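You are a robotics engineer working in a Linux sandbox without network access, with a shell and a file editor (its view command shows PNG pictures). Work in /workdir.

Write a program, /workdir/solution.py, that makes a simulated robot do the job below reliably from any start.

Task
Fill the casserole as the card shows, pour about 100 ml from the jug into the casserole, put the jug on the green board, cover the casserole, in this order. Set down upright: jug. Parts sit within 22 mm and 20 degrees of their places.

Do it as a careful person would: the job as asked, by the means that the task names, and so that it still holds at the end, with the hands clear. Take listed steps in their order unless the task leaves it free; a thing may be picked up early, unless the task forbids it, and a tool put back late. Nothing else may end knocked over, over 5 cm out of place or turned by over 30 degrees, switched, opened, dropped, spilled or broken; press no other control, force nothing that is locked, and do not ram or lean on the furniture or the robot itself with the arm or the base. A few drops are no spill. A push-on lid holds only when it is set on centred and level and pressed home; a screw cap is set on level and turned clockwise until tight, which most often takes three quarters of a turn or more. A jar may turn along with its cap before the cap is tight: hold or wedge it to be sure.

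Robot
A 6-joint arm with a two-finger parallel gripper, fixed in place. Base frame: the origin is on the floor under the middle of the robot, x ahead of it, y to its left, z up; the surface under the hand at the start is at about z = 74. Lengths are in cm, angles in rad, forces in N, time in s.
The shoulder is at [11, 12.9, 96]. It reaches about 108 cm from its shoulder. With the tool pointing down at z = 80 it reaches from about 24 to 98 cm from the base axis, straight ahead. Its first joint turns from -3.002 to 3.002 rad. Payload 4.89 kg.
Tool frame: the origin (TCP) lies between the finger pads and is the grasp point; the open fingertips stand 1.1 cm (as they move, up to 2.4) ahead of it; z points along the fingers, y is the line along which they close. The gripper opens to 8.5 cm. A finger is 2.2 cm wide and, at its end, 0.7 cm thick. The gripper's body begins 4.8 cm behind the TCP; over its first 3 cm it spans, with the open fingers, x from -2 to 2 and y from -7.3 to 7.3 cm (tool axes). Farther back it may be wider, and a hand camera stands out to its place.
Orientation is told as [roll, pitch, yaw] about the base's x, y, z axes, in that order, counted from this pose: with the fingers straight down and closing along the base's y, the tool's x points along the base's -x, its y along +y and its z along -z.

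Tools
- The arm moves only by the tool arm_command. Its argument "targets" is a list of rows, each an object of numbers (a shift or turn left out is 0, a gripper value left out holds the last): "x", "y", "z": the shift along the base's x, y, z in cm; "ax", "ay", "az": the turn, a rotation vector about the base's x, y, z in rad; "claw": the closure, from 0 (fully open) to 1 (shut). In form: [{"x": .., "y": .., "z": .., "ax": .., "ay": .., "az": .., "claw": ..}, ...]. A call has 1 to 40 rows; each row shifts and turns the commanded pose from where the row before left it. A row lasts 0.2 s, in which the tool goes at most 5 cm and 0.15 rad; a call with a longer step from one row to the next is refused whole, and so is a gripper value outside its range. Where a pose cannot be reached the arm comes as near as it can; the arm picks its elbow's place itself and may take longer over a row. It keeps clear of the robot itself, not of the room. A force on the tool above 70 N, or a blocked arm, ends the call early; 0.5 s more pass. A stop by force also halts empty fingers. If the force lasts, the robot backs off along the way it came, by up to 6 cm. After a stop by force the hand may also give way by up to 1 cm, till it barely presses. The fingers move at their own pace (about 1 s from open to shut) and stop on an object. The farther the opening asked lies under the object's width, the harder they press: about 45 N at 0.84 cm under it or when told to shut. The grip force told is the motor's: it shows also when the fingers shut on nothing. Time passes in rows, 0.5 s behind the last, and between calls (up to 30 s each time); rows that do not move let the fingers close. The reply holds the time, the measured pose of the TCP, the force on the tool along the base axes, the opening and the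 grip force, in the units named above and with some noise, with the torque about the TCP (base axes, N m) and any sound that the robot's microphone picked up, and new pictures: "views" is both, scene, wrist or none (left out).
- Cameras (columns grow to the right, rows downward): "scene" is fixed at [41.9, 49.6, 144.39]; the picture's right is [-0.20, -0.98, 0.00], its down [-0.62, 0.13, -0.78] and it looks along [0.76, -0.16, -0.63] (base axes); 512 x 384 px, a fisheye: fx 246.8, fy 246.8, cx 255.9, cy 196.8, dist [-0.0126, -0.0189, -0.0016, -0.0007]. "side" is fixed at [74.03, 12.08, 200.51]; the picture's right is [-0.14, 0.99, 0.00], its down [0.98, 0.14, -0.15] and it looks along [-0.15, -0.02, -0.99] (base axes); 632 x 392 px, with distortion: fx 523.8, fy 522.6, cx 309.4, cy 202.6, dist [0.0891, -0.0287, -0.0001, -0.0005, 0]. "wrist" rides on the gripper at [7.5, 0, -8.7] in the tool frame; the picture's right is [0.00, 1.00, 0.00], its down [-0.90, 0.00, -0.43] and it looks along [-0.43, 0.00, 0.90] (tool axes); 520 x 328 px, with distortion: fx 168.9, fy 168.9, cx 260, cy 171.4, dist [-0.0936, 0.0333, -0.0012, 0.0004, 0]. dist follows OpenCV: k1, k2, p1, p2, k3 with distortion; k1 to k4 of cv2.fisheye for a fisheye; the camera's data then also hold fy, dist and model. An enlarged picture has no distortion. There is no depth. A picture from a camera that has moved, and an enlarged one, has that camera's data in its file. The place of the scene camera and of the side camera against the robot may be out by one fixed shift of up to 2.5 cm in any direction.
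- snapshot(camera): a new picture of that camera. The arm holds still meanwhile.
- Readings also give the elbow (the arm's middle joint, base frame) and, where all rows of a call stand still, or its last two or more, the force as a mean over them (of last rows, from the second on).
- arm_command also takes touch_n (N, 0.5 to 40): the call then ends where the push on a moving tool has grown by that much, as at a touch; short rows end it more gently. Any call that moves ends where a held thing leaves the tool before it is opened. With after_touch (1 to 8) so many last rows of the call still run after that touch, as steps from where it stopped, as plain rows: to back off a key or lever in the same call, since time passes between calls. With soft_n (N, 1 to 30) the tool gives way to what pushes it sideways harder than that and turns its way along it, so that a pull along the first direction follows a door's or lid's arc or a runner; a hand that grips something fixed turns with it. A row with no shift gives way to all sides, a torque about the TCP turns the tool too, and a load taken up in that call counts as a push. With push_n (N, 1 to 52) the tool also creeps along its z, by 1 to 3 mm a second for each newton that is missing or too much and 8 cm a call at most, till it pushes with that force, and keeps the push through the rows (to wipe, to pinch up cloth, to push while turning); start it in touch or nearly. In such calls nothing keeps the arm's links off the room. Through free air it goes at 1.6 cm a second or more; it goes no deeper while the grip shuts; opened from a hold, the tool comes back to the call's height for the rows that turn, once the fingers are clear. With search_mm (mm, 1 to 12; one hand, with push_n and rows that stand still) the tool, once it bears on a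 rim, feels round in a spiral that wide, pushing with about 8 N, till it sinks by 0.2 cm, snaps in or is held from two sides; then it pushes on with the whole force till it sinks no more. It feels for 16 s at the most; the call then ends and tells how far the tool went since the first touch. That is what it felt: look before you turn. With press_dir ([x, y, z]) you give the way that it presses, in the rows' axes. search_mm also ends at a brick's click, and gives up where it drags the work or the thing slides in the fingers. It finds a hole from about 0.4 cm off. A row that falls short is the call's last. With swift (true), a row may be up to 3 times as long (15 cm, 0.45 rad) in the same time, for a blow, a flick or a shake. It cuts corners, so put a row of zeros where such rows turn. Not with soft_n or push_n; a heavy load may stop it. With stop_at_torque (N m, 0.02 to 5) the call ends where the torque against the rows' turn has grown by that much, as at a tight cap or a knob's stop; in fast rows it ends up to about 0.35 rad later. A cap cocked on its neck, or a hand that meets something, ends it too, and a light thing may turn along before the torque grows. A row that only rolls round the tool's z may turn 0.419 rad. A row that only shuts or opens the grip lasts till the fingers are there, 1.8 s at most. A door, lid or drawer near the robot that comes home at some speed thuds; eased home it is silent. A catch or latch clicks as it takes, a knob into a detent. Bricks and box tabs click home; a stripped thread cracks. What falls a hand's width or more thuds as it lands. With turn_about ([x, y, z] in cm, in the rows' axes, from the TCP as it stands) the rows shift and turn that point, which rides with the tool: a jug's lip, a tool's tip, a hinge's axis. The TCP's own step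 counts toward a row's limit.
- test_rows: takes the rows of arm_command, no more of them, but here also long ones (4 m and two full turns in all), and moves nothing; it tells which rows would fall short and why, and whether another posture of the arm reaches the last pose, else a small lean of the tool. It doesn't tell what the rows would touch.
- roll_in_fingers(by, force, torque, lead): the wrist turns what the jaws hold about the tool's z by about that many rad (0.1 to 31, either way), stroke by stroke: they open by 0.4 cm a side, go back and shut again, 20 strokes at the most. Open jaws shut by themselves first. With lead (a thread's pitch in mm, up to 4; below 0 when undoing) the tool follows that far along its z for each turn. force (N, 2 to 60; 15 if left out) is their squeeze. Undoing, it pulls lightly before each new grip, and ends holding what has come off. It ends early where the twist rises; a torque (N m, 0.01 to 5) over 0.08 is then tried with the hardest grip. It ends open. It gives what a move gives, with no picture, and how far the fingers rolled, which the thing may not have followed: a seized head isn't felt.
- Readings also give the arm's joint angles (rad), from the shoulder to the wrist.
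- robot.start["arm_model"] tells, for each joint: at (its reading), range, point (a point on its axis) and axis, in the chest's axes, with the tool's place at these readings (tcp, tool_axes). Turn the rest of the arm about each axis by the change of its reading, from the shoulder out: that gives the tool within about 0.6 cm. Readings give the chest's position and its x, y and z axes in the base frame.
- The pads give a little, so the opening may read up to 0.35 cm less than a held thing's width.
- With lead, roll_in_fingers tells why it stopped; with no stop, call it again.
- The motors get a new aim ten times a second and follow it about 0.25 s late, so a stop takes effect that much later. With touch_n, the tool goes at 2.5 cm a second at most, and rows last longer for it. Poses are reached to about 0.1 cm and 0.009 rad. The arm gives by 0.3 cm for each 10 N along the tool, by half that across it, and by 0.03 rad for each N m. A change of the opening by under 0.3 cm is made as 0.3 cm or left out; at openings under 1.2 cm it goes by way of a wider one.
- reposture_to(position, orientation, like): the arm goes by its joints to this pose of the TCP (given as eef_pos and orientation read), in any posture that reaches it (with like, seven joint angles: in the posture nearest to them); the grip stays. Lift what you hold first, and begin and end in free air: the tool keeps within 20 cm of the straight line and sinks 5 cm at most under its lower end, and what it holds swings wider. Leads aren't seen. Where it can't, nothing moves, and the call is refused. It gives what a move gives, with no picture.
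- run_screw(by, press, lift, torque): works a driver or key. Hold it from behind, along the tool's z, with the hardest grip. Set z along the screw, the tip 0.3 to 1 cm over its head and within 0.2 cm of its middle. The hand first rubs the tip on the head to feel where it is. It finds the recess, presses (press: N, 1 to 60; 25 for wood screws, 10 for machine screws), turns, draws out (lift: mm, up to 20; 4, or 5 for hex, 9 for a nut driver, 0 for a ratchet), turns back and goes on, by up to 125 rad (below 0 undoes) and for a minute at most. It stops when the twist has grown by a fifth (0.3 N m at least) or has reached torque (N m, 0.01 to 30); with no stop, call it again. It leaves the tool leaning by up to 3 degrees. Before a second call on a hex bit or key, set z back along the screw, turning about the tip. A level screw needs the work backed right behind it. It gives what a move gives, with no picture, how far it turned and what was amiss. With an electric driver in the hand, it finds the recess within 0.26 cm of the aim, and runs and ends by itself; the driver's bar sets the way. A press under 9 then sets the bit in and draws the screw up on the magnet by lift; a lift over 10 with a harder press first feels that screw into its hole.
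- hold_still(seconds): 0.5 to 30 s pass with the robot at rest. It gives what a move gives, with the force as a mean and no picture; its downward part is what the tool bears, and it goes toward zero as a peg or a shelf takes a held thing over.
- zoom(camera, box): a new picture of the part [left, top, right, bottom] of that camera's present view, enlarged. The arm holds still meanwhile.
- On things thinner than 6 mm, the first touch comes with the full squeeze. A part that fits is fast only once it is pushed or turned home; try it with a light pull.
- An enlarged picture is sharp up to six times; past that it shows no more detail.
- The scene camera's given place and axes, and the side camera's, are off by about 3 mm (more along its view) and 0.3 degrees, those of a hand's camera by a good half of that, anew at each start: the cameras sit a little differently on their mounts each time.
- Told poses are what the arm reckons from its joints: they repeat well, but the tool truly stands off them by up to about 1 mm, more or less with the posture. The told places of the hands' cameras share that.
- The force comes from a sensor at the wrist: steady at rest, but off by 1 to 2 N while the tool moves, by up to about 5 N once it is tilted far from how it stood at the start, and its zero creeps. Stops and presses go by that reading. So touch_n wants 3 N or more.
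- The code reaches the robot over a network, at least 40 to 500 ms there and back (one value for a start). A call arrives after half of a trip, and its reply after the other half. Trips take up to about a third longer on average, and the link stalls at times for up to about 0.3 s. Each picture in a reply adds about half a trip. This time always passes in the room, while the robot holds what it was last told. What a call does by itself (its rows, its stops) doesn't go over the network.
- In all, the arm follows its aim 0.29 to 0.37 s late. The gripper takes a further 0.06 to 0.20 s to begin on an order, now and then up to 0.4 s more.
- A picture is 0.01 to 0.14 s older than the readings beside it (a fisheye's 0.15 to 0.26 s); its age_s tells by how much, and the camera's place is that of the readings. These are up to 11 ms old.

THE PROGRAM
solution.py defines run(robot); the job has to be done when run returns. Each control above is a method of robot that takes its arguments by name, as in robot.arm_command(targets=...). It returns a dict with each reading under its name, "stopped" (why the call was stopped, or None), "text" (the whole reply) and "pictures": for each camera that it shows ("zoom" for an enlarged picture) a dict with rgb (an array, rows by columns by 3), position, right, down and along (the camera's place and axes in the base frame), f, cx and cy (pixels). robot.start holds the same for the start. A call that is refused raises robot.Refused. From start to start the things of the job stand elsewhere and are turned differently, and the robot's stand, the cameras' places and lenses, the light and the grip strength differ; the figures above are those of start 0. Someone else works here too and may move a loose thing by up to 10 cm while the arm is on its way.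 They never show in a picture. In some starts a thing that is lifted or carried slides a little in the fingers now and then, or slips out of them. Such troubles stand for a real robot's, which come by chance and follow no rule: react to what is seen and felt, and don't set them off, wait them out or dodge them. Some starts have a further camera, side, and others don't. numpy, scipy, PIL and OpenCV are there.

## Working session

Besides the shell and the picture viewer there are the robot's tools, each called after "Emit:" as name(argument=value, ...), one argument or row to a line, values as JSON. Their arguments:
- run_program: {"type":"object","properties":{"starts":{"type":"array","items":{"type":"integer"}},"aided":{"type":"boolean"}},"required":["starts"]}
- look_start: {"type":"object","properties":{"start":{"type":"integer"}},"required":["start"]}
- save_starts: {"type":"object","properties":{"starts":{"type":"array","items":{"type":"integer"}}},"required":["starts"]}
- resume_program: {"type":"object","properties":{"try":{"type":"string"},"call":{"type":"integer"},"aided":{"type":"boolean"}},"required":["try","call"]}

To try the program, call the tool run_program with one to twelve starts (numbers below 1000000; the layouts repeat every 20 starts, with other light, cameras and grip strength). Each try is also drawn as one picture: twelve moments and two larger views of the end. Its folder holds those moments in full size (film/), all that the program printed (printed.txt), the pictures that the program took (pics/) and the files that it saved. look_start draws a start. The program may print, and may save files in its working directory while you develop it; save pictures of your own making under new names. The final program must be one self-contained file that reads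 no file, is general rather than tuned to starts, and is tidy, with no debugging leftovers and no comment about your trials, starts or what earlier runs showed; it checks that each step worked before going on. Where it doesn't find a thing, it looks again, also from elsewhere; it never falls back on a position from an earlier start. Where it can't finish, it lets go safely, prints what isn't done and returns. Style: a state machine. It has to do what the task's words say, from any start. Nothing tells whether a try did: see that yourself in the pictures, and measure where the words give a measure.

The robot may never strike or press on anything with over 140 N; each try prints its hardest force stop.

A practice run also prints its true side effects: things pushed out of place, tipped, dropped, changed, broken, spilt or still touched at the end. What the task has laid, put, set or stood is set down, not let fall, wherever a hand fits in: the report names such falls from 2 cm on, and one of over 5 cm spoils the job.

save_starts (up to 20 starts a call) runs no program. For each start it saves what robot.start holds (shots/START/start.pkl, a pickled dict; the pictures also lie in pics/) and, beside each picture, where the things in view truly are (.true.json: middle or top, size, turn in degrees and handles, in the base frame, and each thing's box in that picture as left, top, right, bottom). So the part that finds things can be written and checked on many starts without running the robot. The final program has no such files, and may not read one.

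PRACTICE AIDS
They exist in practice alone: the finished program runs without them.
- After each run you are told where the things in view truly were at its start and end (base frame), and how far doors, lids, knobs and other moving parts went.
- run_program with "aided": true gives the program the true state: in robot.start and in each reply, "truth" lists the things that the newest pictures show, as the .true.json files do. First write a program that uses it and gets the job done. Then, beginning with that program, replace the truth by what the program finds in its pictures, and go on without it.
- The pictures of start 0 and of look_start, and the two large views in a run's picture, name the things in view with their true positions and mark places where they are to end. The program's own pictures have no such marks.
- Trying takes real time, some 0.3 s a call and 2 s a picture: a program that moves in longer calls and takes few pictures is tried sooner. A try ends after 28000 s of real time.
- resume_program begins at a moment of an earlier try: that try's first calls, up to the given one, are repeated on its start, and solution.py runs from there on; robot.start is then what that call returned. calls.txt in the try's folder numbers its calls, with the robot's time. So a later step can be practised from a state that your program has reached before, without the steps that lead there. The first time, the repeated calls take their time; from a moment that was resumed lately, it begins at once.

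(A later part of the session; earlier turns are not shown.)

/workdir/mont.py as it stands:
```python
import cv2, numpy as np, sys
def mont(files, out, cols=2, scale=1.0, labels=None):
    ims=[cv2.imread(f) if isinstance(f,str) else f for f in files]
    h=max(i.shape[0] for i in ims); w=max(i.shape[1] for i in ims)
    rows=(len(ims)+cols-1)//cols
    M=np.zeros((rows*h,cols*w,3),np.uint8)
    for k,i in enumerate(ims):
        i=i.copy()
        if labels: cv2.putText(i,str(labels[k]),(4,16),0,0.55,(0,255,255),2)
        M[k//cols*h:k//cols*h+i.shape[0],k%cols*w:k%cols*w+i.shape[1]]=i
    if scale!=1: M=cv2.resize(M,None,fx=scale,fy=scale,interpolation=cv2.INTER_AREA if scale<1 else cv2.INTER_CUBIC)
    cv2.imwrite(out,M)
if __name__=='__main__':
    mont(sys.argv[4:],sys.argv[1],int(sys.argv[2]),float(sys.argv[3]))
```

```bash
cd /workdir && cat src/b_vision.py
```

```text
# ---------------------------------------------------------------- pictures

def pixels(camera, points):
    """Where points of the room appear in a camera's picture; far outside it if they are not ahead of it."""
    offset = np.asarray(points, float) - camera['position']
    depth = offset @ camera['along']
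    ahead = np.maximum(depth, 1e-3)
    x, y = offset @ camera['right'] / ahead, offset @ camera['down'] / ahead
    if camera.get('dist') is not None:
        k1, k2, p1, p2, k3 = camera['dist']
        square = x * x + y * y
        bounded = np.minimum(square, 4.5)
        gain = 1 + k1 * bounded + k2 * bounded ** 2 + k3 * bounded ** 3
        x, y = (x * gain + 2 * p1 * x * y + p2 * (square + 2 * x * x),
                y * gain + 2 * p2 * x * y + p1 * (square + 2 * y * y))
    found = np.stack([camera['cx'] + camera['f'] * x, camera['cy'] + camera.get('fy', camera['f']) * y], -1)
    return np.where(depth[..., None] > 1e-3, np.clip(found, -1e4, 1e4), -1e4)


def neutral_grey(rgb):
    """The commonest nearly neutral colour of a picture."""
    colours = cv2.GaussianBlur(rgb, (0, 0), 2)[::3, ::3].reshape(-1, 3) + 4.0
    colours = colours[colours.min(1) > 0.5 * np.median(colours)]
    tint = np.log(colours[:, [0, 2]] / colours[:, [1]])
    centre = np.zeros(2)
    for reach in (0.3, 0.2, 0.12, 0.08):
        near = np.linalg.norm(tint - centre, axis=1) < reach
        if near.any():
            centre, grey = np.median(tint[near], 0), np.median(colours[near], 0)
        elif reach == 0.3:
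            return np.median(colours, 0)
    return grey


def table_grey(view, pot, otherwise):
    """The colour of the bare table on the robot's side of the casserole."""
    plan = Plan(view, pot.xy, pot.z, 26, 0.5)
    bare = plan.seen & (plan.apart(pot.xy) > 19) & (plan.apart((0, 0)) < np.hypot(*pot.xy) + 5)
    bare &= np.hypot(plan.colour[..., 0], plan.colour[..., 1]) < 0.15
    return np.median(plan.draw(view.camera['rgb'])[bare], 0) + 4.0 if bare.sum() > 100 else otherwise


class View:
    """A picture of the hand's camera, as red/green, blue/green and brightness against the table's grey (logs)."""

    def __init__(self, picture, grey, position, axes, width):
        self.camera, self.likenesses = picture, {}
        self.eye = np.asarray(picture['position'], float)
        logs = np.log((cv2.GaussianBlur(picture['rgb'].astype(np.float32), (0, 0), 0.9) + 4) / np.float32(grey))
        self.colour = np.dstack([logs[..., 0] - logs[..., 1], logs[..., 2] - logs[..., 1], logs.mean(2)])
        self.free = np.ones(logs.shape[:2], np.float32)
        corners = np.array(list(itertools.product((-1.05, 1.05), repeat=3)))
        finger = np.vstack([ball[:3] + ball[3] * corners for ball in finger_balls(width) if ball[2] > -6.5])
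        pad = finger[finger[:, 2] > fingertip(width) - 4]
        links = np.vstack([finger[finger[:, 2] < fingertip(width) - 3], [[2, 1, -6.3], [2, 7, -6.3]]])
        for part in (pad, pad * [1, -1, 1], links, links * [1, -1, 1], circle((0, 0), -6.3, 3.3)):
            outline = pixels(picture, part @ axes.T + position)
            cv2.fillConvexPoly(self.free, cv2.convexHull(np.round(outline).astype(np.int32)), 0)

    def read(self, image, places):
        """An image's values at a table of pixel places, and which of these are neither hidden nor outside."""
        places = places.astype(np.float32)
        values = cv2.remap(image, places, None, cv2.INTER_LINEAR, borderMode=cv2.BORDER_REPLICATE)
        return values, cv2.remap(self.free, places, None, cv2.INTER_LINEAR) > 0.99

    def probe(self, image, points):
        """An image's values where a table of points of the room appears."""
        return self.read(image, pixels(self.camera, points))

    def likeness(self, colour):
        """How much each pixel has a colour."""
        if colour not in self.likenesses:
            red, blue, shade = cv2.split(cv2.GaussianBlur(self.colour, (0, 0), 0.8))
            off, chroma = wrap(np.degrees(np.arctan2(blue, red)) - colour.hue, 360), np.hypot(red, blue)
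            vivid = chroma * np.exp(shade)
            margins = [chroma / colour.chroma * 3 - 2, (vivid - colour.vivid[0]) / 0.08, (colour.vivid[1] - vivid) / 0.08]
            self.likenesses[colour] = np.float32(np.exp(-(off / colour.spread) ** 4) * np.clip(np.min(margins, 0), 0, 1))
        return self.likenesses[colour]


class Plan:
    """A view redrawn as a map of a level plane."""

    def __init__(self, view, xy, z, half, step):
        self.view, self.step = view, step
        span = np.arange(-half, half + step / 2, step)
        x, y = np.meshgrid(xy[0] + span, xy[1] + span)
        self.points = np.dstack([x, y, np.full_like(x, z)])
        self.places = pixels(view.camera, self.points)
        self.colour, self.seen = view.read(view.colour, self.places)

    def draw(self, image):
        return self.view.read(image, self.places)[0]

    def mean(self, image, kernel, least=0.6):
        """The mean of a map under a kernel at every place; NaN where too little of the kernel is seen."""
        kernel = np.float32(kernel) / np.sum(kernel)
        seen = self.seen.astype(np.float32)
        share = cv2.filter2D(seen, -1, kernel, borderType=cv2.BORDER_CONSTANT)
        total = cv2.filter2D(np.float32(image) * seen, -1, kernel, borderType=cv2.BORDER_CONSTANT)
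        return np.where(share > least, total / np.maximum(share, 1e-3), np.nan)

    def band(self, image, inner, outer, least=0.6):
        count = int(outer / self.step) + 1
        radius = np.hypot(*np.mgrid[-count:count + 1, -count:count + 1]) * self.step
        return self.mean(image, (radius >= inner) & (radius <= outer), least)

    def apart(self, xy):
        return np.hypot(self.points[..., 0] - xy[0], self.points[..., 1] - xy[1])

    def peaks(self, score, least, gap, most):
        """The best places of a score as (xy, score, cell), best first."""
        score, found = np.nan_to_num(score, nan=-9.0), []
        while len(found) < most and score.max() > least:
            cell = np.unravel_index(score.argmax(), score.shape)
            found.append((self.points[cell][:2], float(score[cell]), cell))
            score = np.where(self.apart(self.points[cell]) < gap, -9.0, score)
        return found


def stations(view, points, *others):
    """Evenly spaced places on the part of the points' hull that lies in a view.

    Gives the outward normals there, the places, and the matching places of moved copies; None if too little is in view.
    """
    hull = cv2.convexHull(points.astype(np.float32), returnPoints=False).ravel()
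    after = np.roll(hull, -1)
    within = ((points > 0) & (points < view.free.shape[::-1])).all(1)
    lengths = np.linalg.norm(points[after] - points[hull], axis=1) * (within[hull] & within[after])
    if np.mean(lengths > 0) < 0.25:
        return None
    steps = np.interp((np.arange(72) + 0.5) / 72 * lengths.sum(), np.r_[0, np.cumsum(lengths)], np.arange(len(hull) + 1))
    side, part = steps.astype(int), (steps % 1)[:, None]
    normals = (points[after] - points[hull])[side, ::-1] * [1, -1] / np.maximum(lengths[side, None], 1e-9)
    return [normals] + [copy[hull[side]] * (1 - part) + copy[after[side]] * part for copy in (points, *others)]


def fit_outline(view, shape, start, spans, inside=None, strong=0.3):
    """Fit the outlines of the convex bodies shape(parameters) to a picture's edges.

    inside is an image that is high within the outlines. Gives the parameters and the share of the outlines found.
    """
    best, spans = np.array(start, float), np.array(spans, float)
    grid = np.array(list(itertools.product(*[np.linspace(-1, 1, 9) if span else [0] for span in spans])))
    support = 0.0
    for shrink in (1, 0.4, 0.15, 0.05):
        bodies = [pixels(view.camera, body) for body in shape(best)]
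        nudged = [[pixels(view.camera, body) for body in shape(best + nudge)] for nudge in np.diag(spans * 0.01)]
        outlines = [stations(view, *copies) for copies in zip(bodies, *nudged)]
        if not all(outlines):
            return best, 0.0
        normals, places, *moved = [np.vstack(parts) for parts in zip(*outlines)]
        rates = np.stack([((copy - places) * normals).sum(1) * 100 * shrink for copy in moved], 1)
        reach = int(min(np.abs(rates).sum(1).max(), 150)) + 8
        lines = places[:, None] + normals[:, None] * np.arange(-reach, reach + 1)[None, :, None]
        colour, seen = view.read(view.colour, lines)
        seen = cv2.erode(seen.astype(np.uint8), np.ones((1, 5), np.uint8)) > 0
        edge = np.linalg.norm(gaussian_filter1d(colour, 1.2, axis=1, order=1), axis=2) * 5 / strong
        edge = np.tanh(edge)
        if inside is not None:
            falls = -gaussian_filter1d(view.read(inside, lines)[0], 1.5, axis=1, order=1) * 5
            edge = 0.6 * edge + 0.6 * np.clip(falls, -1, 1)
        used = seen[:, reach]
        if used.mean() < 0.3:
            return best, 0.0
        edge = np.where(seen, edge, np.median(edge[seen]))
        soft = gaussian_filter1d(edge, max(np.median(np.abs(rates).max(1)) / 8, 0.5), axis=1)[used]
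        shifts = np.clip(grid @ rates[used].T + reach, 0, 2 * reach - 1e-3)
        low, rows = shifts.astype(int), np.arange(used.sum())
        part = shifts - low
        choice = np.argmax((soft[rows, low] * (1 - part) + soft[rows, low + 1] * part).mean(1))
        best = best + grid[choice] * spans * shrink
        on = np.clip(np.round(shifts[choice]).astype(int), 1, 2 * reach - 1)
        support = np.mean(np.max([edge[used][rows, on + k] for k in (-1, 0, 1)], axis=0) > 0.4)
    return best, float(support)


def contrast(view, image, body):
    """How much higher an image is within a convex body's outline than round it; zero if much of it is hidden."""
    found = stations(view, pixels(view.camera, body))
    if not found:
        return 0.0
    outline = found[1]
    scales = np.array([0.35, 0.65, 0.82, 0.92, 1.1, 1.2])[:, None, None]
    values, seen = view.read(image, outline.mean(0) + (outline - outline.mean(0)) * scales)
    if seen[:4].mean() < 0.7:
        return 0.0
    return float(max(values[:4][seen[:4]].mean() - (values[4:] * seen[4:]).mean(), 0))


# ---------------------------------------------------------------- finding the things

def spot_pot(view, table):
    """Likely places of the casserole: a warm disc with neutral surroundings."""
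    plan = Plan(view, view.eye, table + POT_HEIGHT, 90, 0.5)
    warm = plan.draw(view.likeness(WARM))
    score = plan.band(warm, 0, POT_INNER) - plan.band(warm, POT_OUTER + 0.5, POT_OUTER + 3, 0.5)
    return [xy for xy, _, _ in plan.peaks(score, 0.55, 15, 2)]


def fit_pot(view, xy, table, reach=1.5, rise=0.0):
    """The casserole's place from its rim and its turn (either way round) from its handles."""
    def rim(p):
        return [circle(p, p[2] + POT_HEIGHT, POT_INNER), circle(p, p[2] + POT_HEIGHT, POT_OUTER)]

    found, quality = fit_outline(view, rim, [xy[0], xy[1], table], [reach, reach, rise], strong=0.25)
    yaws = np.radians(np.arange(0, 180, 0.5))
    bar = np.array([(16.7, y) for y in np.linspace(-2.8, 2.8, 8)]
                   + [(x, side * (4.15 - 0.12 * (x - 13.5))) for x in np.linspace(13.5, 15.8, 5) for side in (1, -1)])
    outward = np.array([(1, 0)] * 8 + [(0, 1), (0, -1)] * 5)
    shade = []
    for shift in (0, 1, -1):
        spots = (bar + shift * outward) @ [1, 1j]
        spots = np.r_[spots, -spots][None] * np.exp(1j * yaws)[:, None]
        points = np.dstack([spots.real, spots.imag, np.full(spots.shape, POT_HEIGHT - 1.3)]) + found
        shade.append(view.probe(view.colour[..., 2], points))
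    seen = shade[0][1] & shade[1][1] & shade[2][1]
    stands_out = np.clip(shade[0][0] - np.maximum(shade[1][0], shade[2][0]), -0.1, 0.5) * seen
    score = gaussian_filter1d(stands_out.sum(1) / np.maximum(seen.sum(1), 18), 3, mode='wrap')
    yaw = yaws[score.argmax()] if score.max() > 0.08 else None
    return Spot(found[:2], found[2], yaw, quality)


def track_pot(view, pot):
    """The casserole near where it was, from as much of its rim as shows; None if it does not."""
    shifts = sorted(itertools.product(np.arange(-12, 13, 4), repeat=2), key=np.linalg.norm)
    best = None
    for shift in shifts[:37]:
        seen = fit_pot(view, pot.xy + shift, pot.z, 2.5)
        inner, shown = view.probe(view.likeness(WARM), circle(seen.xy, pot.z + POT_HEIGHT, POT_INNER - 1.2)[None])
        quality = seen.quality * min(2 * (inner * shown).sum() / max(shown.sum(), 1), 1)
        if quality > (best.quality if best else 0.68):
            best = pot._replace(xy=seen.xy, quality=quality)
        if best and best.quality > 0.8:
            break
    return best


def find_card(view, pot):
    """The middle of the card's lower edge and the direction in which it is read, looked for behind the casserole."""
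    def rise(inner, outer):
        (within, seen), (beyond, seen_too) = view.probe(view.colour[..., 2], inner), view.probe(view.colour[..., 2], outer)
        at_rim = inner + (view.eye - inner) * ((pot.z + POT_HEIGHT - inner[..., 2:]) / (view.eye[2] - inner[..., 2:]))
        seen &= seen_too & (np.linalg.norm(at_rim[..., :2] - pot.xy, axis=-1) > POT_OUTER + 1)
        return (np.clip(within - beyond, -0.1, 0.25) * seen).sum(1) / np.maximum(seen.sum(1), 0.3 * seen.shape[1])

    centre, best = at(pot.xy, pot.z + 0.2), (0.06, None, None)
    gaps, span = np.arange(POT_OUTER, 36, 0.25)[:, None, None], np.arange(-26, 26.1, 0.5)[None, :, None]
    for yaw in pot.yaw + np.pi / 2 + np.radians(np.arange(-30, 31)):
        edge = centre + gaps * heading(yaw) + span * heading(yaw + np.pi / 2)
        score = rise(edge + 0.5 * heading(yaw), edge - 0.5 * heading(yaw))
        if score.max() > best[0]:
            best = (score.max(), centre + gaps[score.argmax(), 0] * heading(yaw), yaw)
    if best[1] is None:
        return None
    _, middle, yaw = best
    left, corners = heading(yaw + np.pi / 2), card_corners(middle, centre[2], yaw)
    slope = np.linspace(0.02, 0.2, 12)[None, :, None] * (corners[3] - corners[0])
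    shifts = np.arange(-22, 22.1, 0.25)[:, None, None]
    score = np.min([rise(corner + slope + (shifts - 0.5 * side) * left, corner + slope + (shifts + 0.5 * side) * left)
                    for corner, side in ((corners[0], 1), (corners[1], -1))], 0)
    return Spot((middle + shifts[score.argmax(), 0] * left)[:2], pot.z, yaw, min(score.max() / 0.12, 1.0))


def find_board(view, table):
    """The green board; its quality tells how much of it is in view."""
    plan = Plan(view, view.eye, table + BOARD_TOP, 90, 0.3)
    green = (plan.draw(view.likeness(GREEN)) > 0.5) & plan.seen
    green = cv2.morphologyEx(green.astype(np.uint8), cv2.MORPH_OPEN, np.ones((2, 2), np.uint8))
    green = cv2.morphologyEx(green, cv2.MORPH_CLOSE, np.ones((5, 5), np.uint8))
    best = None
    for contour in cv2.findContours(green, cv2.RETR_EXTERNAL, cv2.CHAIN_APPROX_SIMPLE)[0]:
        centre, size, degrees = cv2.minAreaRect(contour)
        ratio = np.sort(size)[::-1] * plan.step / BOARD_SIZE
        filled = cv2.contourArea(cv2.convexHull(contour)) * plan.step ** 2 / np.prod(BOARD_SIZE)
        quality = min(filled, 1) - np.abs(ratio - 1).sum() / 2
        if quality > (0.25 if best is None else best.quality):
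            yaw = np.radians(degrees + (90 if size[0] < size[1] else 0))
            best = Spot(plan.points[0, 0, :2] + np.array(centre) * plan.step, table + BOARD_TOP, yaw, quality)
    return best


def fit_piece(view, kind, xy, z, yaw, reach=0.8):
    """The pose of an upright piece near a guess; its quality joins the outline's and the colour's agreement."""
    like = view.likeness(kind.colour)
    swing = 0.45 if kind.oriented else 0.0
    found = [xy[0], xy[1], yaw, 1.0]
    for spans in ([reach, reach, swing, 0], [0.2, 0.2, swing / 2, 0.04]):
        found, support = fit_outline(view, lambda p: [piece_points(kind, p, z, p[2], p[3])], found, spans, like)
    quality = contrast(view, like, piece_points(kind, found, z, found[2])) * (1 + support) / 2
    return Piece(kind, found[:2], z, found[2], quality)


def find_pieces(view, xy, half, ground, kinds=KINDS):
    """The pieces within a distance of a place, best first; ground(kind, xy) tells how high they stand."""
    found = []
    for kind in kinds:
        plan = Plan(view, xy, ground(kind, xy) + height(kind) / 2, half + 7, 0.2)
        drawn = plan.draw(view.likeness(kind.colour))
        count = int((kind.half[0] + 2) / plan.step)
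        cells = np.dstack(np.mgrid[-count:count + 1, -count:count + 1][::-1]) * plan.step
        yaws = np.radians(np.arange(0, 180, 15)) if kind.half[0] > 1.5 * kind.half[1] else [0.0]
        scores = []
        for yaw in yaws:
            local = np.abs(cells @ turn(yaw * UP)[:2, :2])
            within, gap, around = [((local / (np.array(kind.half) + grow)) ** kind.square).sum(2) < 1
                                   for grow in (-0.2, 0.5, 1.3)]
            scores.append(np.nan_to_num(plan.mean(drawn, within) - plan.mean(drawn, around & ~gap, 0.4)))
        score = np.where(plan.apart(xy) < half, np.max(scores, 0), 0)
        for place, _, cell in plan.peaks(score, 0.25, 1.2 * kind.half[0] + 0.5, 9):
            turns = np.radians([0, 45, 90, 135]) if kind is POTATO else [yaws[np.argmax([s[cell] for s in scores])]]
            found += [fit_piece(view, kind, place, ground(kind, place), yaw) for yaw in turns]
    kept = []
    for piece in sorted(found, key=lambda piece: -piece.quality):
        rivals = [other for other in kept if abs(other.z - piece.z) < 1.5]
        if piece.quality > 0.4 and all(piece_gap(other, at(piece.xy, other.z)) > 0.5 for other in rivals):
            kept.append(piece)
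    return kept


def spot_lid(view, table):
    """Likely places of the lid: a darker disc within a lighter ring, with a dark knob."""
    plan = Plan(view, view.eye, table + LID_RING, 90, 0.3)
    shade = np.clip(plan.colour[..., 2], -0.7, 0.4)
    ring_step = plan.band(shade, LID_INNER + 0.1, LID_OUTER - 0.2) - plan.band(shade, LID_INNER - 1.3, LID_INNER - 0.2)
    tinted = plan.band(np.hypot(plan.colour[..., 0], plan.colour[..., 1]), 0, LID_OUTER)
    found = []
    for xy, _, _ in plan.peaks(np.where(tinted < 0.16, ring_step, 0), 0.07, 8, 4):
        rings = np.stack([circle(xy, table + KNOB_TOP - 0.7, radius, 16) for radius in (0.8, 6.0)])
        values, _ = view.probe(view.colour[..., 2], rings)
        if np.median(values[1]) - np.median(values[0]) > 0.2:
            found.append(xy)
    return found


def fit_lid(view, xy, z, reach=1.5):
    """The place of the lid, whose skirt stands at height z, from its ring and its knob."""
    def lid(p):
        knob = np.vstack([circle(p, z + KNOB_UNDER, KNOB_RADIUS), circle(p, z + KNOB_TOP - 0.2, KNOB_RADIUS)])
        return [circle(p, z + LID_RING, LID_INNER), circle(p, z + LID_RING - 0.1, LID_OUTER), knob]

    found, quality = fit_outline(view, lid, xy, [reach, reach], strong=0.2)
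    return Spot(found, z, 0.0, quality)


def spot_jug(view, table, taken):
    """Likely places of the jug: a small dark patch on the bare table, away from the (xy, radius) that are taken."""
    plan = Plan(view, view.eye, table + JUG_HEIGHT / 2, 70, 0.3)
    shade = np.clip(plan.colour[..., 2], -1.5, 0.1)
    around = plan.band(np.abs(plan.colour[..., 2]), 5.5, 8)
    score = -plan.band(shade, 0, JUG_BORE - 0.4) - 1.5 * around
    score[plan.band(np.hypot(plan.colour[..., 0], plan.colour[..., 1]), 0, 5) > 0.25] = np.nan
    for xy, radius in taken:
        score[plan.apart(xy) < radius] = np.nan
    return [xy for xy, _, _ in plan.peaks(score, 0.25, 8, 3)]


def fit_wine(view, xy, table, reach=1.5):
    """The place of the jug from the dark body of its wine, seen from any side."""
    def wine(p):
        return [np.vstack([circle(p, z, JUG_BORE) for z in (table + JUG_FLOOR, p[2])])]

    dark = np.clip(-view.colour[..., 2] / 1.2, 0, 1)
    best = Spot(xy, table, None, 0.0)
    for level in (2.0, 4.5, 7.0):
        found, support = fit_outline(view, wine, [xy[0], xy[1], table + level], [reach, reach, 1.4], dark, strong=0.8)
        quality = support * min(2.5 * contrast(view, dark, wine(found)[0]), 1)
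        if quality > best.quality:
            best = Spot(found[:2], table, None, quality)
    return best


def fit_jug(view, xy, table, reach=1.2):
    """The jug from above: its place from the wine and the rim, and the direction of its handle."""
    dark = np.clip(-view.colour[..., 2] / 1.2, 0, 1)
    found, quality = fit_outline(view, lambda p: [circle(p, p[2], JUG_BORE)], [xy[0], xy[1], table + 6.5],
                                 [reach, reach, 2.5], dark, strong=0.8)
    yaws = np.radians(np.arange(360))

    def shade(spots, z):
        spots = np.asarray(spots)[None] * np.exp(1j * yaws)[:, None]
        points = np.dstack([spots.real, spots.imag, np.zeros(spots.shape)]) + at(found, table + z)
        return view.probe(view.colour[..., 2], points)[0]

    bar = np.linspace(3.5, JUG_HANDLE - 0.4, 16)
    within = np.mean([shade(bar + 1j * y, 7.5) for y in (-0.35, -0.3, 0.3, 0.35)], 0)
    beside = np.minimum(*[np.mean([shade(bar + 1j * side * y, 7.5) for y in (0.65, 0.8)], 0) for side in (1, -1)])
    handle = np.clip(beside - within, -0.05, 0.3).mean(1)
    tip = np.linspace(-0.3, 0.3, 7)
    spout = np.clip(shade(1j * (JUG_SPOUT + 0.3) + tip, JUG_HEIGHT) - shade(1j * (JUG_SPOUT - 0.2) + tip, JUG_HEIGHT),
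                    -0.05, 0.15).mean(1)
    score = gaussian_filter1d(handle + 0.5 * spout, 1.5, mode='wrap')
    clear = score.max() - np.max(np.roll(score, -score.argmax())[25:-25]) > 0.025
    return Spot(found[:2], table, yaws[score.argmax()], quality if clear else 0.0)



def wine_level(view, xy, z, slack):
    """From the side: the height of the jug's foot, which is within slack of z, and the wine's volume (None if unclear)."""
    heights = z + np.arange(-slack - 1, JUG_HEIGHT + 1, 0.04)
    sides = bearing(view.eye[:2] - xy) + np.radians([-44, -36, -28, -20, 20, 28, 36, 44])
    walls = []
    for angles in (sides, np.pi + 2 * sides.mean() - sides):
        ring_points = np.c_[np.cos(angles), np.sin(angles), np.zeros(len(angles))] * JUG_BORE
        shade, _ = view.probe(view.colour[..., 2], at(xy, 0) + ring_points[:, None] + heights[None, :, None] * UP)
        walls.append(shade)
    near, outline = walls[0], np.where(heights < view.eye[2], walls[1], walls[0])
    steps = [np.median(gaussian_filter1d(shade, 2.5, axis=1, order=1), 0) * 6 for shade in (near, outline)]
    floor = np.where(np.abs(heights - z - JUG_FLOOR) < slack, steps[0], 0).argmin()
    darkest = np.median(near[:, floor + 5:floor + 12])
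    lighter = np.median(near, 0) > darkest + 0.55
    beyond = np.cumsum(lighter & (heights > heights[floor] + 0.3)) * 0.04
    score = np.where(heights > heights[floor] + 0.1, np.minimum(steps[1], 0.8) + np.abs(steps[0]).clip(0, 0.4) - beyond, -9)
    if steps[0][floor] > -0.15 or score.max() < 0.3:
        return z, None
    return heights[floor] - JUG_FLOOR, np.pi * JUG_BORE ** 2 * (heights[score.argmax()] - heights[floor])
```

```bash
cd /workdir && cat src/c_motion.py && cat dev/tail.py dev/lib.py dev/an.py
```

```text
# ---------------------------------------------------------------- the arm

class Arm:
    """The robot's controls in terms of poses and openings, with the latest readings."""

    def __init__(self, robot):
        self.robot = robot
        self.note(robot.start)
        self.opening = self.asked = self.width
        self.lens = robot.start['pictures']['wrist']
        self.mount = self.axes.T @ np.column_stack([self.lens['position'] - self.pose.xyz, self.lens['right'],
                                                    self.lens['down'], self.lens['along']])
        self.grey = neutral_grey(self.lens['rgb'])
        model = robot.start['arm_model']
        points, axes = np.array(model['point']), np.array(model['axis'])
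        self.link = abs((points[6] - points[5]) @ axes[5])
        centre = points[5] + axes[5] * ((points[6] - points[5]) @ axes[5])
        self.base = points[0] + robot.start['chest position']
        self.length = np.linalg.norm(model['tcp'] - centre)
        self.offset = (centre - points[0]) @ axes[1]
        self.stretch = sum(np.linalg.norm(np.cross(points[b] - points[a], axes[1])) for a, b in ((1, 3), (3, 4)))
        self.twist_limit = model['range'][6][1] - 0.08

    def note(self, reply):
        self.axes = Rotation.from_euler('xyz', reply['orientation']).as_matrix() @ FINGERS_DOWN
        yaw, roll, pitch = Rotation.from_matrix(self.axes @ FINGERS_DOWN).as_euler('ZXY')
        wound = reply['joint angles'][0] - reply['joint angles'][-1]
        self.pose = Pose(np.array(reply['eef_pos'], float), wound + wrap(yaw - wound), -pitch, roll)
        self.width, self.squeeze = reply['grip_width'], reply['gripper_force']
        self.force = np.array(reply['ft_force'], float)
        return reply['stopped']

    def azimuth(self, xy):
        return bearing(at(xy, 0) - self.base)

    def wrist(self, pose):
        """The wrist's three corners at a pose, and whether the arm gets there with some room to spare."""
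        axes = tool_axes(pose)
        centre = pose.xyz - self.length * axes[:, 2]
        radius = max(distance(centre, self.base), self.offset)
        slew = self.azimuth(centre) - np.arcsin(self.offset / radius)
        side = heading(slew + np.pi / 2)
        link = np.cross(axes[:, 2], side)
        bend = np.linalg.norm(link)
        corner = centre - self.link * link / max(bend, 1e-6)
        forearm = corner - self.offset * side
        twist = np.arctan2(-link @ axes[:, 1], -link @ axes[:, 0])
        twist = pose.yaw - slew + wrap(twist - pose.yaw + slew)
        reached = (22 < np.linalg.norm(forearm - self.base) < self.stretch - 0.7 and bend > 0.45
                   and abs(twist) < self.twist_limit)
        return np.array([centre, corner, forearm]), reached

    def reaches(self, *poses):
        return all(self.wrist(pose)[1] for pose in poses)

    def balls(self, pose, width, load=()):
        """The hand, the wrist and a load (balls in the tool frame) as balls in the room."""
        own = np.vstack([hand_balls(width), *load])
        return np.vstack([np.c_[own[:, :3] @ tool_axes(pose).T + pose.xyz, own[:, 3]],
                          np.c_[self.wrist(pose)[0], np.full(3, 6.0)]])

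    def follow(self, poses, width=None, rest=1, **options):
        """Go through poses that lie a row apart. Tells why the arm stopped early, if it did."""
        rows, xyz, axes = [], self.pose.xyz, self.axes
        for pose in poses:
            step = np.r_[pose.xyz - xyz, Rotation.from_matrix(tool_axes(pose) @ axes.T).as_rotvec()]
            rows.append(dict(zip(('x', 'y', 'z', 'ax', 'ay', 'az'), map(float, step))))
            xyz, axes = pose.xyz, tool_axes(pose)
        if width is not None:
            rows[0].update(self.claw(width))
        rows += [{'x': 0.0}] * rest
        for first in range(0, len(rows), 40):
            stopped = self.note(self.robot.arm_command(targets=rows[first:first + 40], **options))
            if stopped:
                return stopped
        return None

    def move(self, *poses, step=4.5, width=None, gently=False):
        """Go through free air along straight lines."""
        stopped = self.follow(path([self.pose, *poses], step, gently), width)
        if stopped or np.linalg.norm(self.pose.xyz - poses[-1].xyz) > 1.5:
            raise Disturbed(f'the arm did not get there ({stopped})')

    def feel(self, pose, step=0.2, force=3.0):
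        """Go slowly towards a pose. Tells whether something was touched on the way."""
        return bool(self.follow(path([self.pose, pose], step), rest=0, touch_n=force))

    def claw(self, width):
        self.asked = float(np.clip(width, 0, self.opening))
        return {'claw': 1 - self.asked / self.opening}

    def grip(self, width):
        self.note(self.robot.arm_command(targets=[self.claw(width), {'x': 0.0}]))

    def holds(self):
        return self.squeeze > 2 and self.width > self.asked + 0.05

    def view(self, picture):
        return View(picture, self.grey, self.pose.xyz, self.axes, self.width)

    def overview(self):
        return self.view(self.robot.snapshot(camera='wrist')['pictures']['wrist'])

    def look(self, points):
        """An enlarged view of the part of the room that the points span."""
        place, right, down, along = (self.axes @ self.mount).T
        camera = dict(self.lens, position=self.pose.xyz + place, right=right, down=down, along=along)
        spots, size = pixels(camera, points), np.array(self.lens['rgb'].shape[1::-1])
        low, high = np.clip(spots.min(0), 0, size), np.clip(spots.max(0), 0, size)
        if (high - low).min() < 10:
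            return self.overview()
        half = np.maximum((high - low) / 2, size / 12)
        middle = np.clip((low + high) / 2, half, size - half)
        box = [float(edge) for edge in np.r_[middle - half, middle + half]]
        return self.view(self.robot.zoom(camera='wrist', box=box)['pictures']['zoom'])

    def overhead(self, xy, z, back=0.0, pitch=0.0, yaw=None):
        """The pose with the camera at height z, a little back from a place and no farther out than the arm reaches."""
        outward = self.azimuth(xy)
        pose = Pose(at(xy, z), outward if yaw is None else yaw, pitch)
        pose = shifted(pose, -back * heading(pose.yaw) - tool_axes(pose) @ self.mount[:, 0])
        for _ in range(40):
            if self.reaches(pose) or distance(pose.xyz, self.base) < 50:
                break
            pose = shifted(pose, -heading(outward))
        return pose


def path(poses, step, gently=False):
    """Straight lines through poses, cut into rows; gently starts and ends each line slowly."""
    rows = []
    for first, last in zip(poses, poses[1:]):
        angle = np.linalg.norm([abs(last.yaw - first.yaw) + abs(last.roll - first.roll) / 2, last.pitch - first.pitch,
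                                last.roll - first.roll])
        count = max(np.linalg.norm(last.xyz - first.xyz) / step, angle / min(0.135, 0.06 * step), 1e-3)
        count = int(np.ceil(1.6 * count + 2 * min(count, 1) if gently else count))
        parts = np.arange(1, count + 1) / count
        rows += [between(first, last, part) for part in ((1 - np.cos(np.pi * parts)) / 2 if gently else parts)]
    return rows


# ---------------------------------------------------------------- the room

class Room:
    """Where the things were last seen, and how much room they leave."""

    def __init__(self):
        self.table = TABLE_GUESS
        self.pot = self.card = self.board = self.jug = self.lid = None
        self.loose, self.filled = [], []

    def goal(self, place):
        """A place of the recipe as the piece that is to stand there."""
        xy = self.pot.xy + (turn(self.pot.yaw * UP) @ [place.x, place.y, 0])[:2]
        return Piece(place.kind, xy, self.table + POT_FLOOR + place.rise, self.pot.yaw + place.yaw, 1.0)

    def in_pot(self, xy):
        return distance(xy, self.pot.xy) < POT_INNER

    def on_board(self, xy, margin=0.0):
        board = self.board
        return bool(board) and block_gap(at(xy, 0), board.xy, -99, 99, np.array(BOARD_SIZE) / 2, board.yaw, 0) < -margin

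    def on_card(self, xy):
        ahead, aside, _ = at(xy - self.card.xy, 0) @ turn(self.card.yaw * UP)
        return ahead > 0 and abs(aside) < CARD_WIDTH / 2

    def ground(self, kind, xy):
        """The height at which a piece would stand at a place."""
        if not self.in_pot(xy):
            return self.table + BOARD_TOP * self.on_board(xy)
        joints = [self.goal(place) for place in self.filled if place.kind is BEEF and kind is not BEEF]
        return self.table + POT_FLOOR + height(BEEF) * any(piece_gap(joint, at(xy, joint.z + 2)) < 0 for joint in joints)

    def gap(self, balls, without=None):
        """The least distance between balls and the things, leaving out the one that is being handled."""
        points, table, pot = balls[:, :3], self.table, self.pot
        gaps = [points[:, 2] - table + 1.0]
        if pot:
            radius, rise = np.linalg.norm(points[:, :2] - pot.xy, axis=1), points[:, 2] - table
            wall = POT_INNER - np.clip(1 - rise / POT_HEIGHT, 0, 1)
            handles = block_gap(points, pot.xy, table + 6.4, table + 8, (POT_HANDLE, 4.4), pot.yaw or 0.0, 1)
            gaps += [corner_gap(np.maximum(wall - radius, radius - POT_OUTER), rise - POT_HEIGHT),
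                     np.maximum(handles, POT_INNER - radius)]
        if self.card:
            ahead, aside, rise = ((points - at(self.card.xy, table)) @ turn(self.card.yaw * UP)).T
            face = rise * np.sin(CARD_LEAN) - ahead * np.cos(CARD_LEAN)
            gaps.append(corner_gap(np.abs(aside) - CARD_WIDTH / 2, np.maximum(face, rise - CARD_HEIGHT)) - 0.7)
        if self.jug and without is not self.jug:
            gaps.append(block_gap(points, self.jug.xy, table, self.jug.z + JUG_HEIGHT, (JUG_HANDLE, JUG_HANDLE)))
        if self.lid and without is not self.lid:
            gaps += [block_gap(points, self.lid.xy, self.lid.z, self.lid.z + top, (radius, radius))
                     for radius, top in ((LID_OUTER, 1.5), (9, 3.0), (KNOB_RADIUS, KNOB_TOP))]
        pieces = self.loose + [self.goal(place) for place in self.filled]
        gaps += [piece_gap(piece, points) for piece in pieces if piece is not without]
        return float((np.min(gaps, 0) - balls[:, 3]).min())


# ======== development tail
import pickle as _pk, sys as _sys, time as _time, traceback as _tb
np.set_printoptions(precision=2, suppress=True, linewidth=200)
_LOG, _S, _F = [], dict(t=0.0, truth=None, job=None, n=0), open('log.txt', 'w')
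def _f(x):
    if isinstance(x, Piece): return '%s%s z%.2f y%.0f q%.2f' % (x.kind.name, np.array(x.xy), x.z, np.degrees(x.yaw), x.quality)
    if isinstance(x, Spot): return '%s z%.2f y%s q%.2f' % (np.array(x.xy), x.z, None if x.yaw is None else round(np.degrees(x.yaw)), x.quality)
    if isinstance(x, Pose): return '%s y%.0f p%.0f r%.0f' % (x.xyz, *np.degrees(x[1:]))
    if isinstance(x, (list, tuple)): return '[' + ', '.join(map(_f, x)) + ']'
    if isinstance(x, float): return '%.2f' % x
    if isinstance(x, Kind): return x.name
    return str(x)
def _say(*a):
    print('%6.1f' % _S['t'], *[_f(x) for x in a], file=_F, flush=True)
def _wrapfn(name):
    f = globals()[name]
    def g(*a, **k):
        r = f(*a, **k)
        if _sys._getframe(1).f_code.co_name not in ('find_pieces', '<listcomp>', 'track_pot') or name == 'find_pieces': _say('    ', name, '->', r)
        return r
    globals()[name] = g
for _n in ('spot_pot fit_pot find_card find_board fit_piece find_pieces spot_lid fit_lid spot_jug fit_wine fit_jug wine_level track_pot').split():
    if _n in globals(): _wrapfn(_n)
_note, _view = Arm.note, Arm.view
def _note2(self, r):
    s = _note(self, r); _S['t'] = r['t']; _S['n'] += 1
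    _say('  #', self.pose, 'w%.2f/%.2f %.1fN' % (self.width, getattr(self, 'asked', 0), self.squeeze), self.force, s or '', *[(k, r[k]) for k in r if 'sound' in k or 'hear' in k or 'micro' in k])
    return s
def _view2(self, p):
    _LOG.append(dict(pic=p, xyz=self.pose.xyz, axes=self.axes, width=self.width, grey=self.grey, state=_S.get('state'), t=_S['t'], truth=_S['truth'], by=_sys._getframe(2).f_code.co_name))
    _say('   pic', len(_LOG) - 1, _LOG[-1]['by'])
    return _view(self, p)
Arm.note, Arm.view = _note2, _view2
class _Spy:
    def __init__(s, r): s._r = r
    def __getattr__(s, k):
        v = getattr(s._r, k)
        if k in ('zoom', 'snapshot'):
            def g(**kw):
                r = v(**kw); _S['truth'] = r.get('truth'); return r
            return g
        return v
def run(robot):
    job = Job(_Spy(robot)); state = job.decide
    if 'DEV' in globals(): state = DEV(job) or state
    try:
        while state:
            try:
                _S['state'] = state.__name__; _say('STATE', state.__name__)
                state = state()
            except Disturbed as upset:
                print('%.0f again: %s' % (_S['t'], upset)); _say('DISTURBED', upset)
                state = job.recover
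    except (Unfinished, robot.Refused) as reason:
        _say('GIVEUP', reason); job.give_up(reason)
    except Exception:
        _say(_tb.format_exc()); print(_tb.format_exc()[-400:])
    finally:
        r = job.room
        _pk.dump(dict(log=_LOG, room={k: (tuple(v) if v else None) for k, v in vars(r).items() if k in ('pot', 'card', 'board', 'jug', 'lid')}, table=r.table), open('data.pkl', 'wb'))
import sys,pickle,json,glob,time; sys.path[:0]=['/workdir']
from mont import mont
exec(''.join(open(f).read() for f in sorted(glob.glob('/workdir/src/*.py'))))
np.set_printoptions(precision=2,suppress=True,linewidth=200)
def load(f):
    c=json.load(open(f[:-4]+'.json')); c['rgb']=cv2.imread(f)[...,::-1].copy()
    for k in ('position','right','down','along'): c[k]=np.array(c[k])
    return c
AX=np.array([[0,1,0],[-.9026,0,-.4304],[-.4304,0,.9026]]).T
def mkview(p,grey,w=8.5):
    R=np.array([p['right'],p['down'],p['along']]).T@AX.T
    return View(p,grey,p['position']-R@[7.5,0,-8.8],R,w)
def tablegrey(p,xy):
    v=mkview(p,[1,1,1]); pl=Plan(v,xy,74,24,0.5); m=pl.seen&(pl.apart(xy)>19)&(pl.apart((0,0))<np.hypot(*xy))
    return np.median(pl.draw(p['rgb'])[m],0)+4.
def over(v,bodies,im=None,s=1):
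    if im is None:
        im=v.camera['rgb'][...,::-1].copy(); im[v.free==0]//=2; im[v.free==0,0]=120
    for b in bodies:
        h=cv2.convexHull(np.round(pixels(v.camera,b)*16).astype(np.int32)); cv2.polylines(im,[h],True,(0,0,255),1,cv2.LINE_AA,4)
    return im
KN={'seared beef joint':BEEF,'carrot chunk':CHUNK,'potato half':POTATO,'peeled shallot':SHALLOT,'carrot round':ROUND}
def views(run):
    d=pickle.load(open(f'/workdir/runs/{run}/data.pkl','rb'))
    return d,[View(e['pic'],e['grey'],e['xyz'],e['axes'],e['width']) for e in d['log']]
def sheet(run,idx,out='v/a.png',cols=3,scale=1):
    d=pickle.load(open(f'/workdir/runs/{run}/data.pkl','rb'))['log']
    mont([cv2.resize(d[i]['pic']['rgb'][...,::-1],None,fx=(f:=min(520/d[i]['pic']['rgb'].shape[1],400/d[i]['pic']['rgb'].shape[0])),fy=f) for i in idx],out,cols,scale,labels=['%d %s'%(i,d[i]['by']) for i in idx])
    return d
class FakeRobot:
    def __init__(s,n): s.start=pickle.load(open(f'/workdir/shots/{n%20}/start.pkl','rb'))
def mkroom(run):
    d=pickle.load(open(f'/workdir/runs/{run}/data.pkl','rb')); r=Room(); r.table=d['table']
    for k,v in d['room'].items(): setattr(r,k,Spot(*v) if v else None)
    return Arm(FakeRobot(int(run.split('start')[-1]))),r
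# an.py RUN : compact account of each try of a run
import sys,re
exec(open('/workdir/dev/lib.py').read())
for path_ in sorted(glob.glob(f'/workdir/runs/{sys.argv[1]}*'),key=lambda p:int(p.split('start')[-1])):
    d=pickle.load(open(path_+'/data.pkl','rb')); L=d['log']; txt=open(path_+'/log.txt').read().split('\n')
    print('==',path_.split('/')[-1], 'end t', txt[-2][:7])
    seen=set()
    for i,e in enumerate(L):
        for t in e['truth'] or []:
            if t['tilt']>12 and distance(t['centre'],e['xyz'])+abs(t['centre'][2]+2-e['xyz'][2])>4:
                key=(t['name'],round(t['centre'][0]),round(t['centre'][1]))
                if key not in seen: seen.add(key); print('   tilted: pic',i,'t%.0f'%e['t'],t['name'],t['centre'],'tilt',t['tilt'],'yaw',t['yaw'])
    for k,l in enumerate(txt):
        if 'DISTURBED' in l or 'GIVEUP' in l or 'Traceback' in l:
            prev=next(x for x in txt[k::-1] if '  # ' in x); st=next(x for x in txt[k::-1] if 'STATE' in x).split()[-1]
            print('  ',l[:75].replace('DISTURBED','!'),'|',st,prev[10:75])
    T=[e['truth'] for e in L if e['truth'] and len(e['truth'])>=16]
    if T and d['room']['pot']:
        T=T[-1]; pot=T[0]; r=Room(); r.pot=Spot(np.array(pot['centre'][:2]),74,np.radians(pot['yaw']),1); worst=[0,0,0]
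        for t in T[1:]:
            k=KN[t['name']]; g=min((r.goal(p) for p in RECIPE if p.kind is k),key=lambda g:distance(g.xy,t['centre']))
            worst=np.maximum(worst,[distance(g.xy,t['centre']),abs(np.degrees(wrap(g.yaw-np.radians(t['yaw']),np.pi)))*k.oriented,t['tilt']])
        print('   worst piece: off %.1f cm, turn %.0f, tilt %.0f'%tuple(worst))
```

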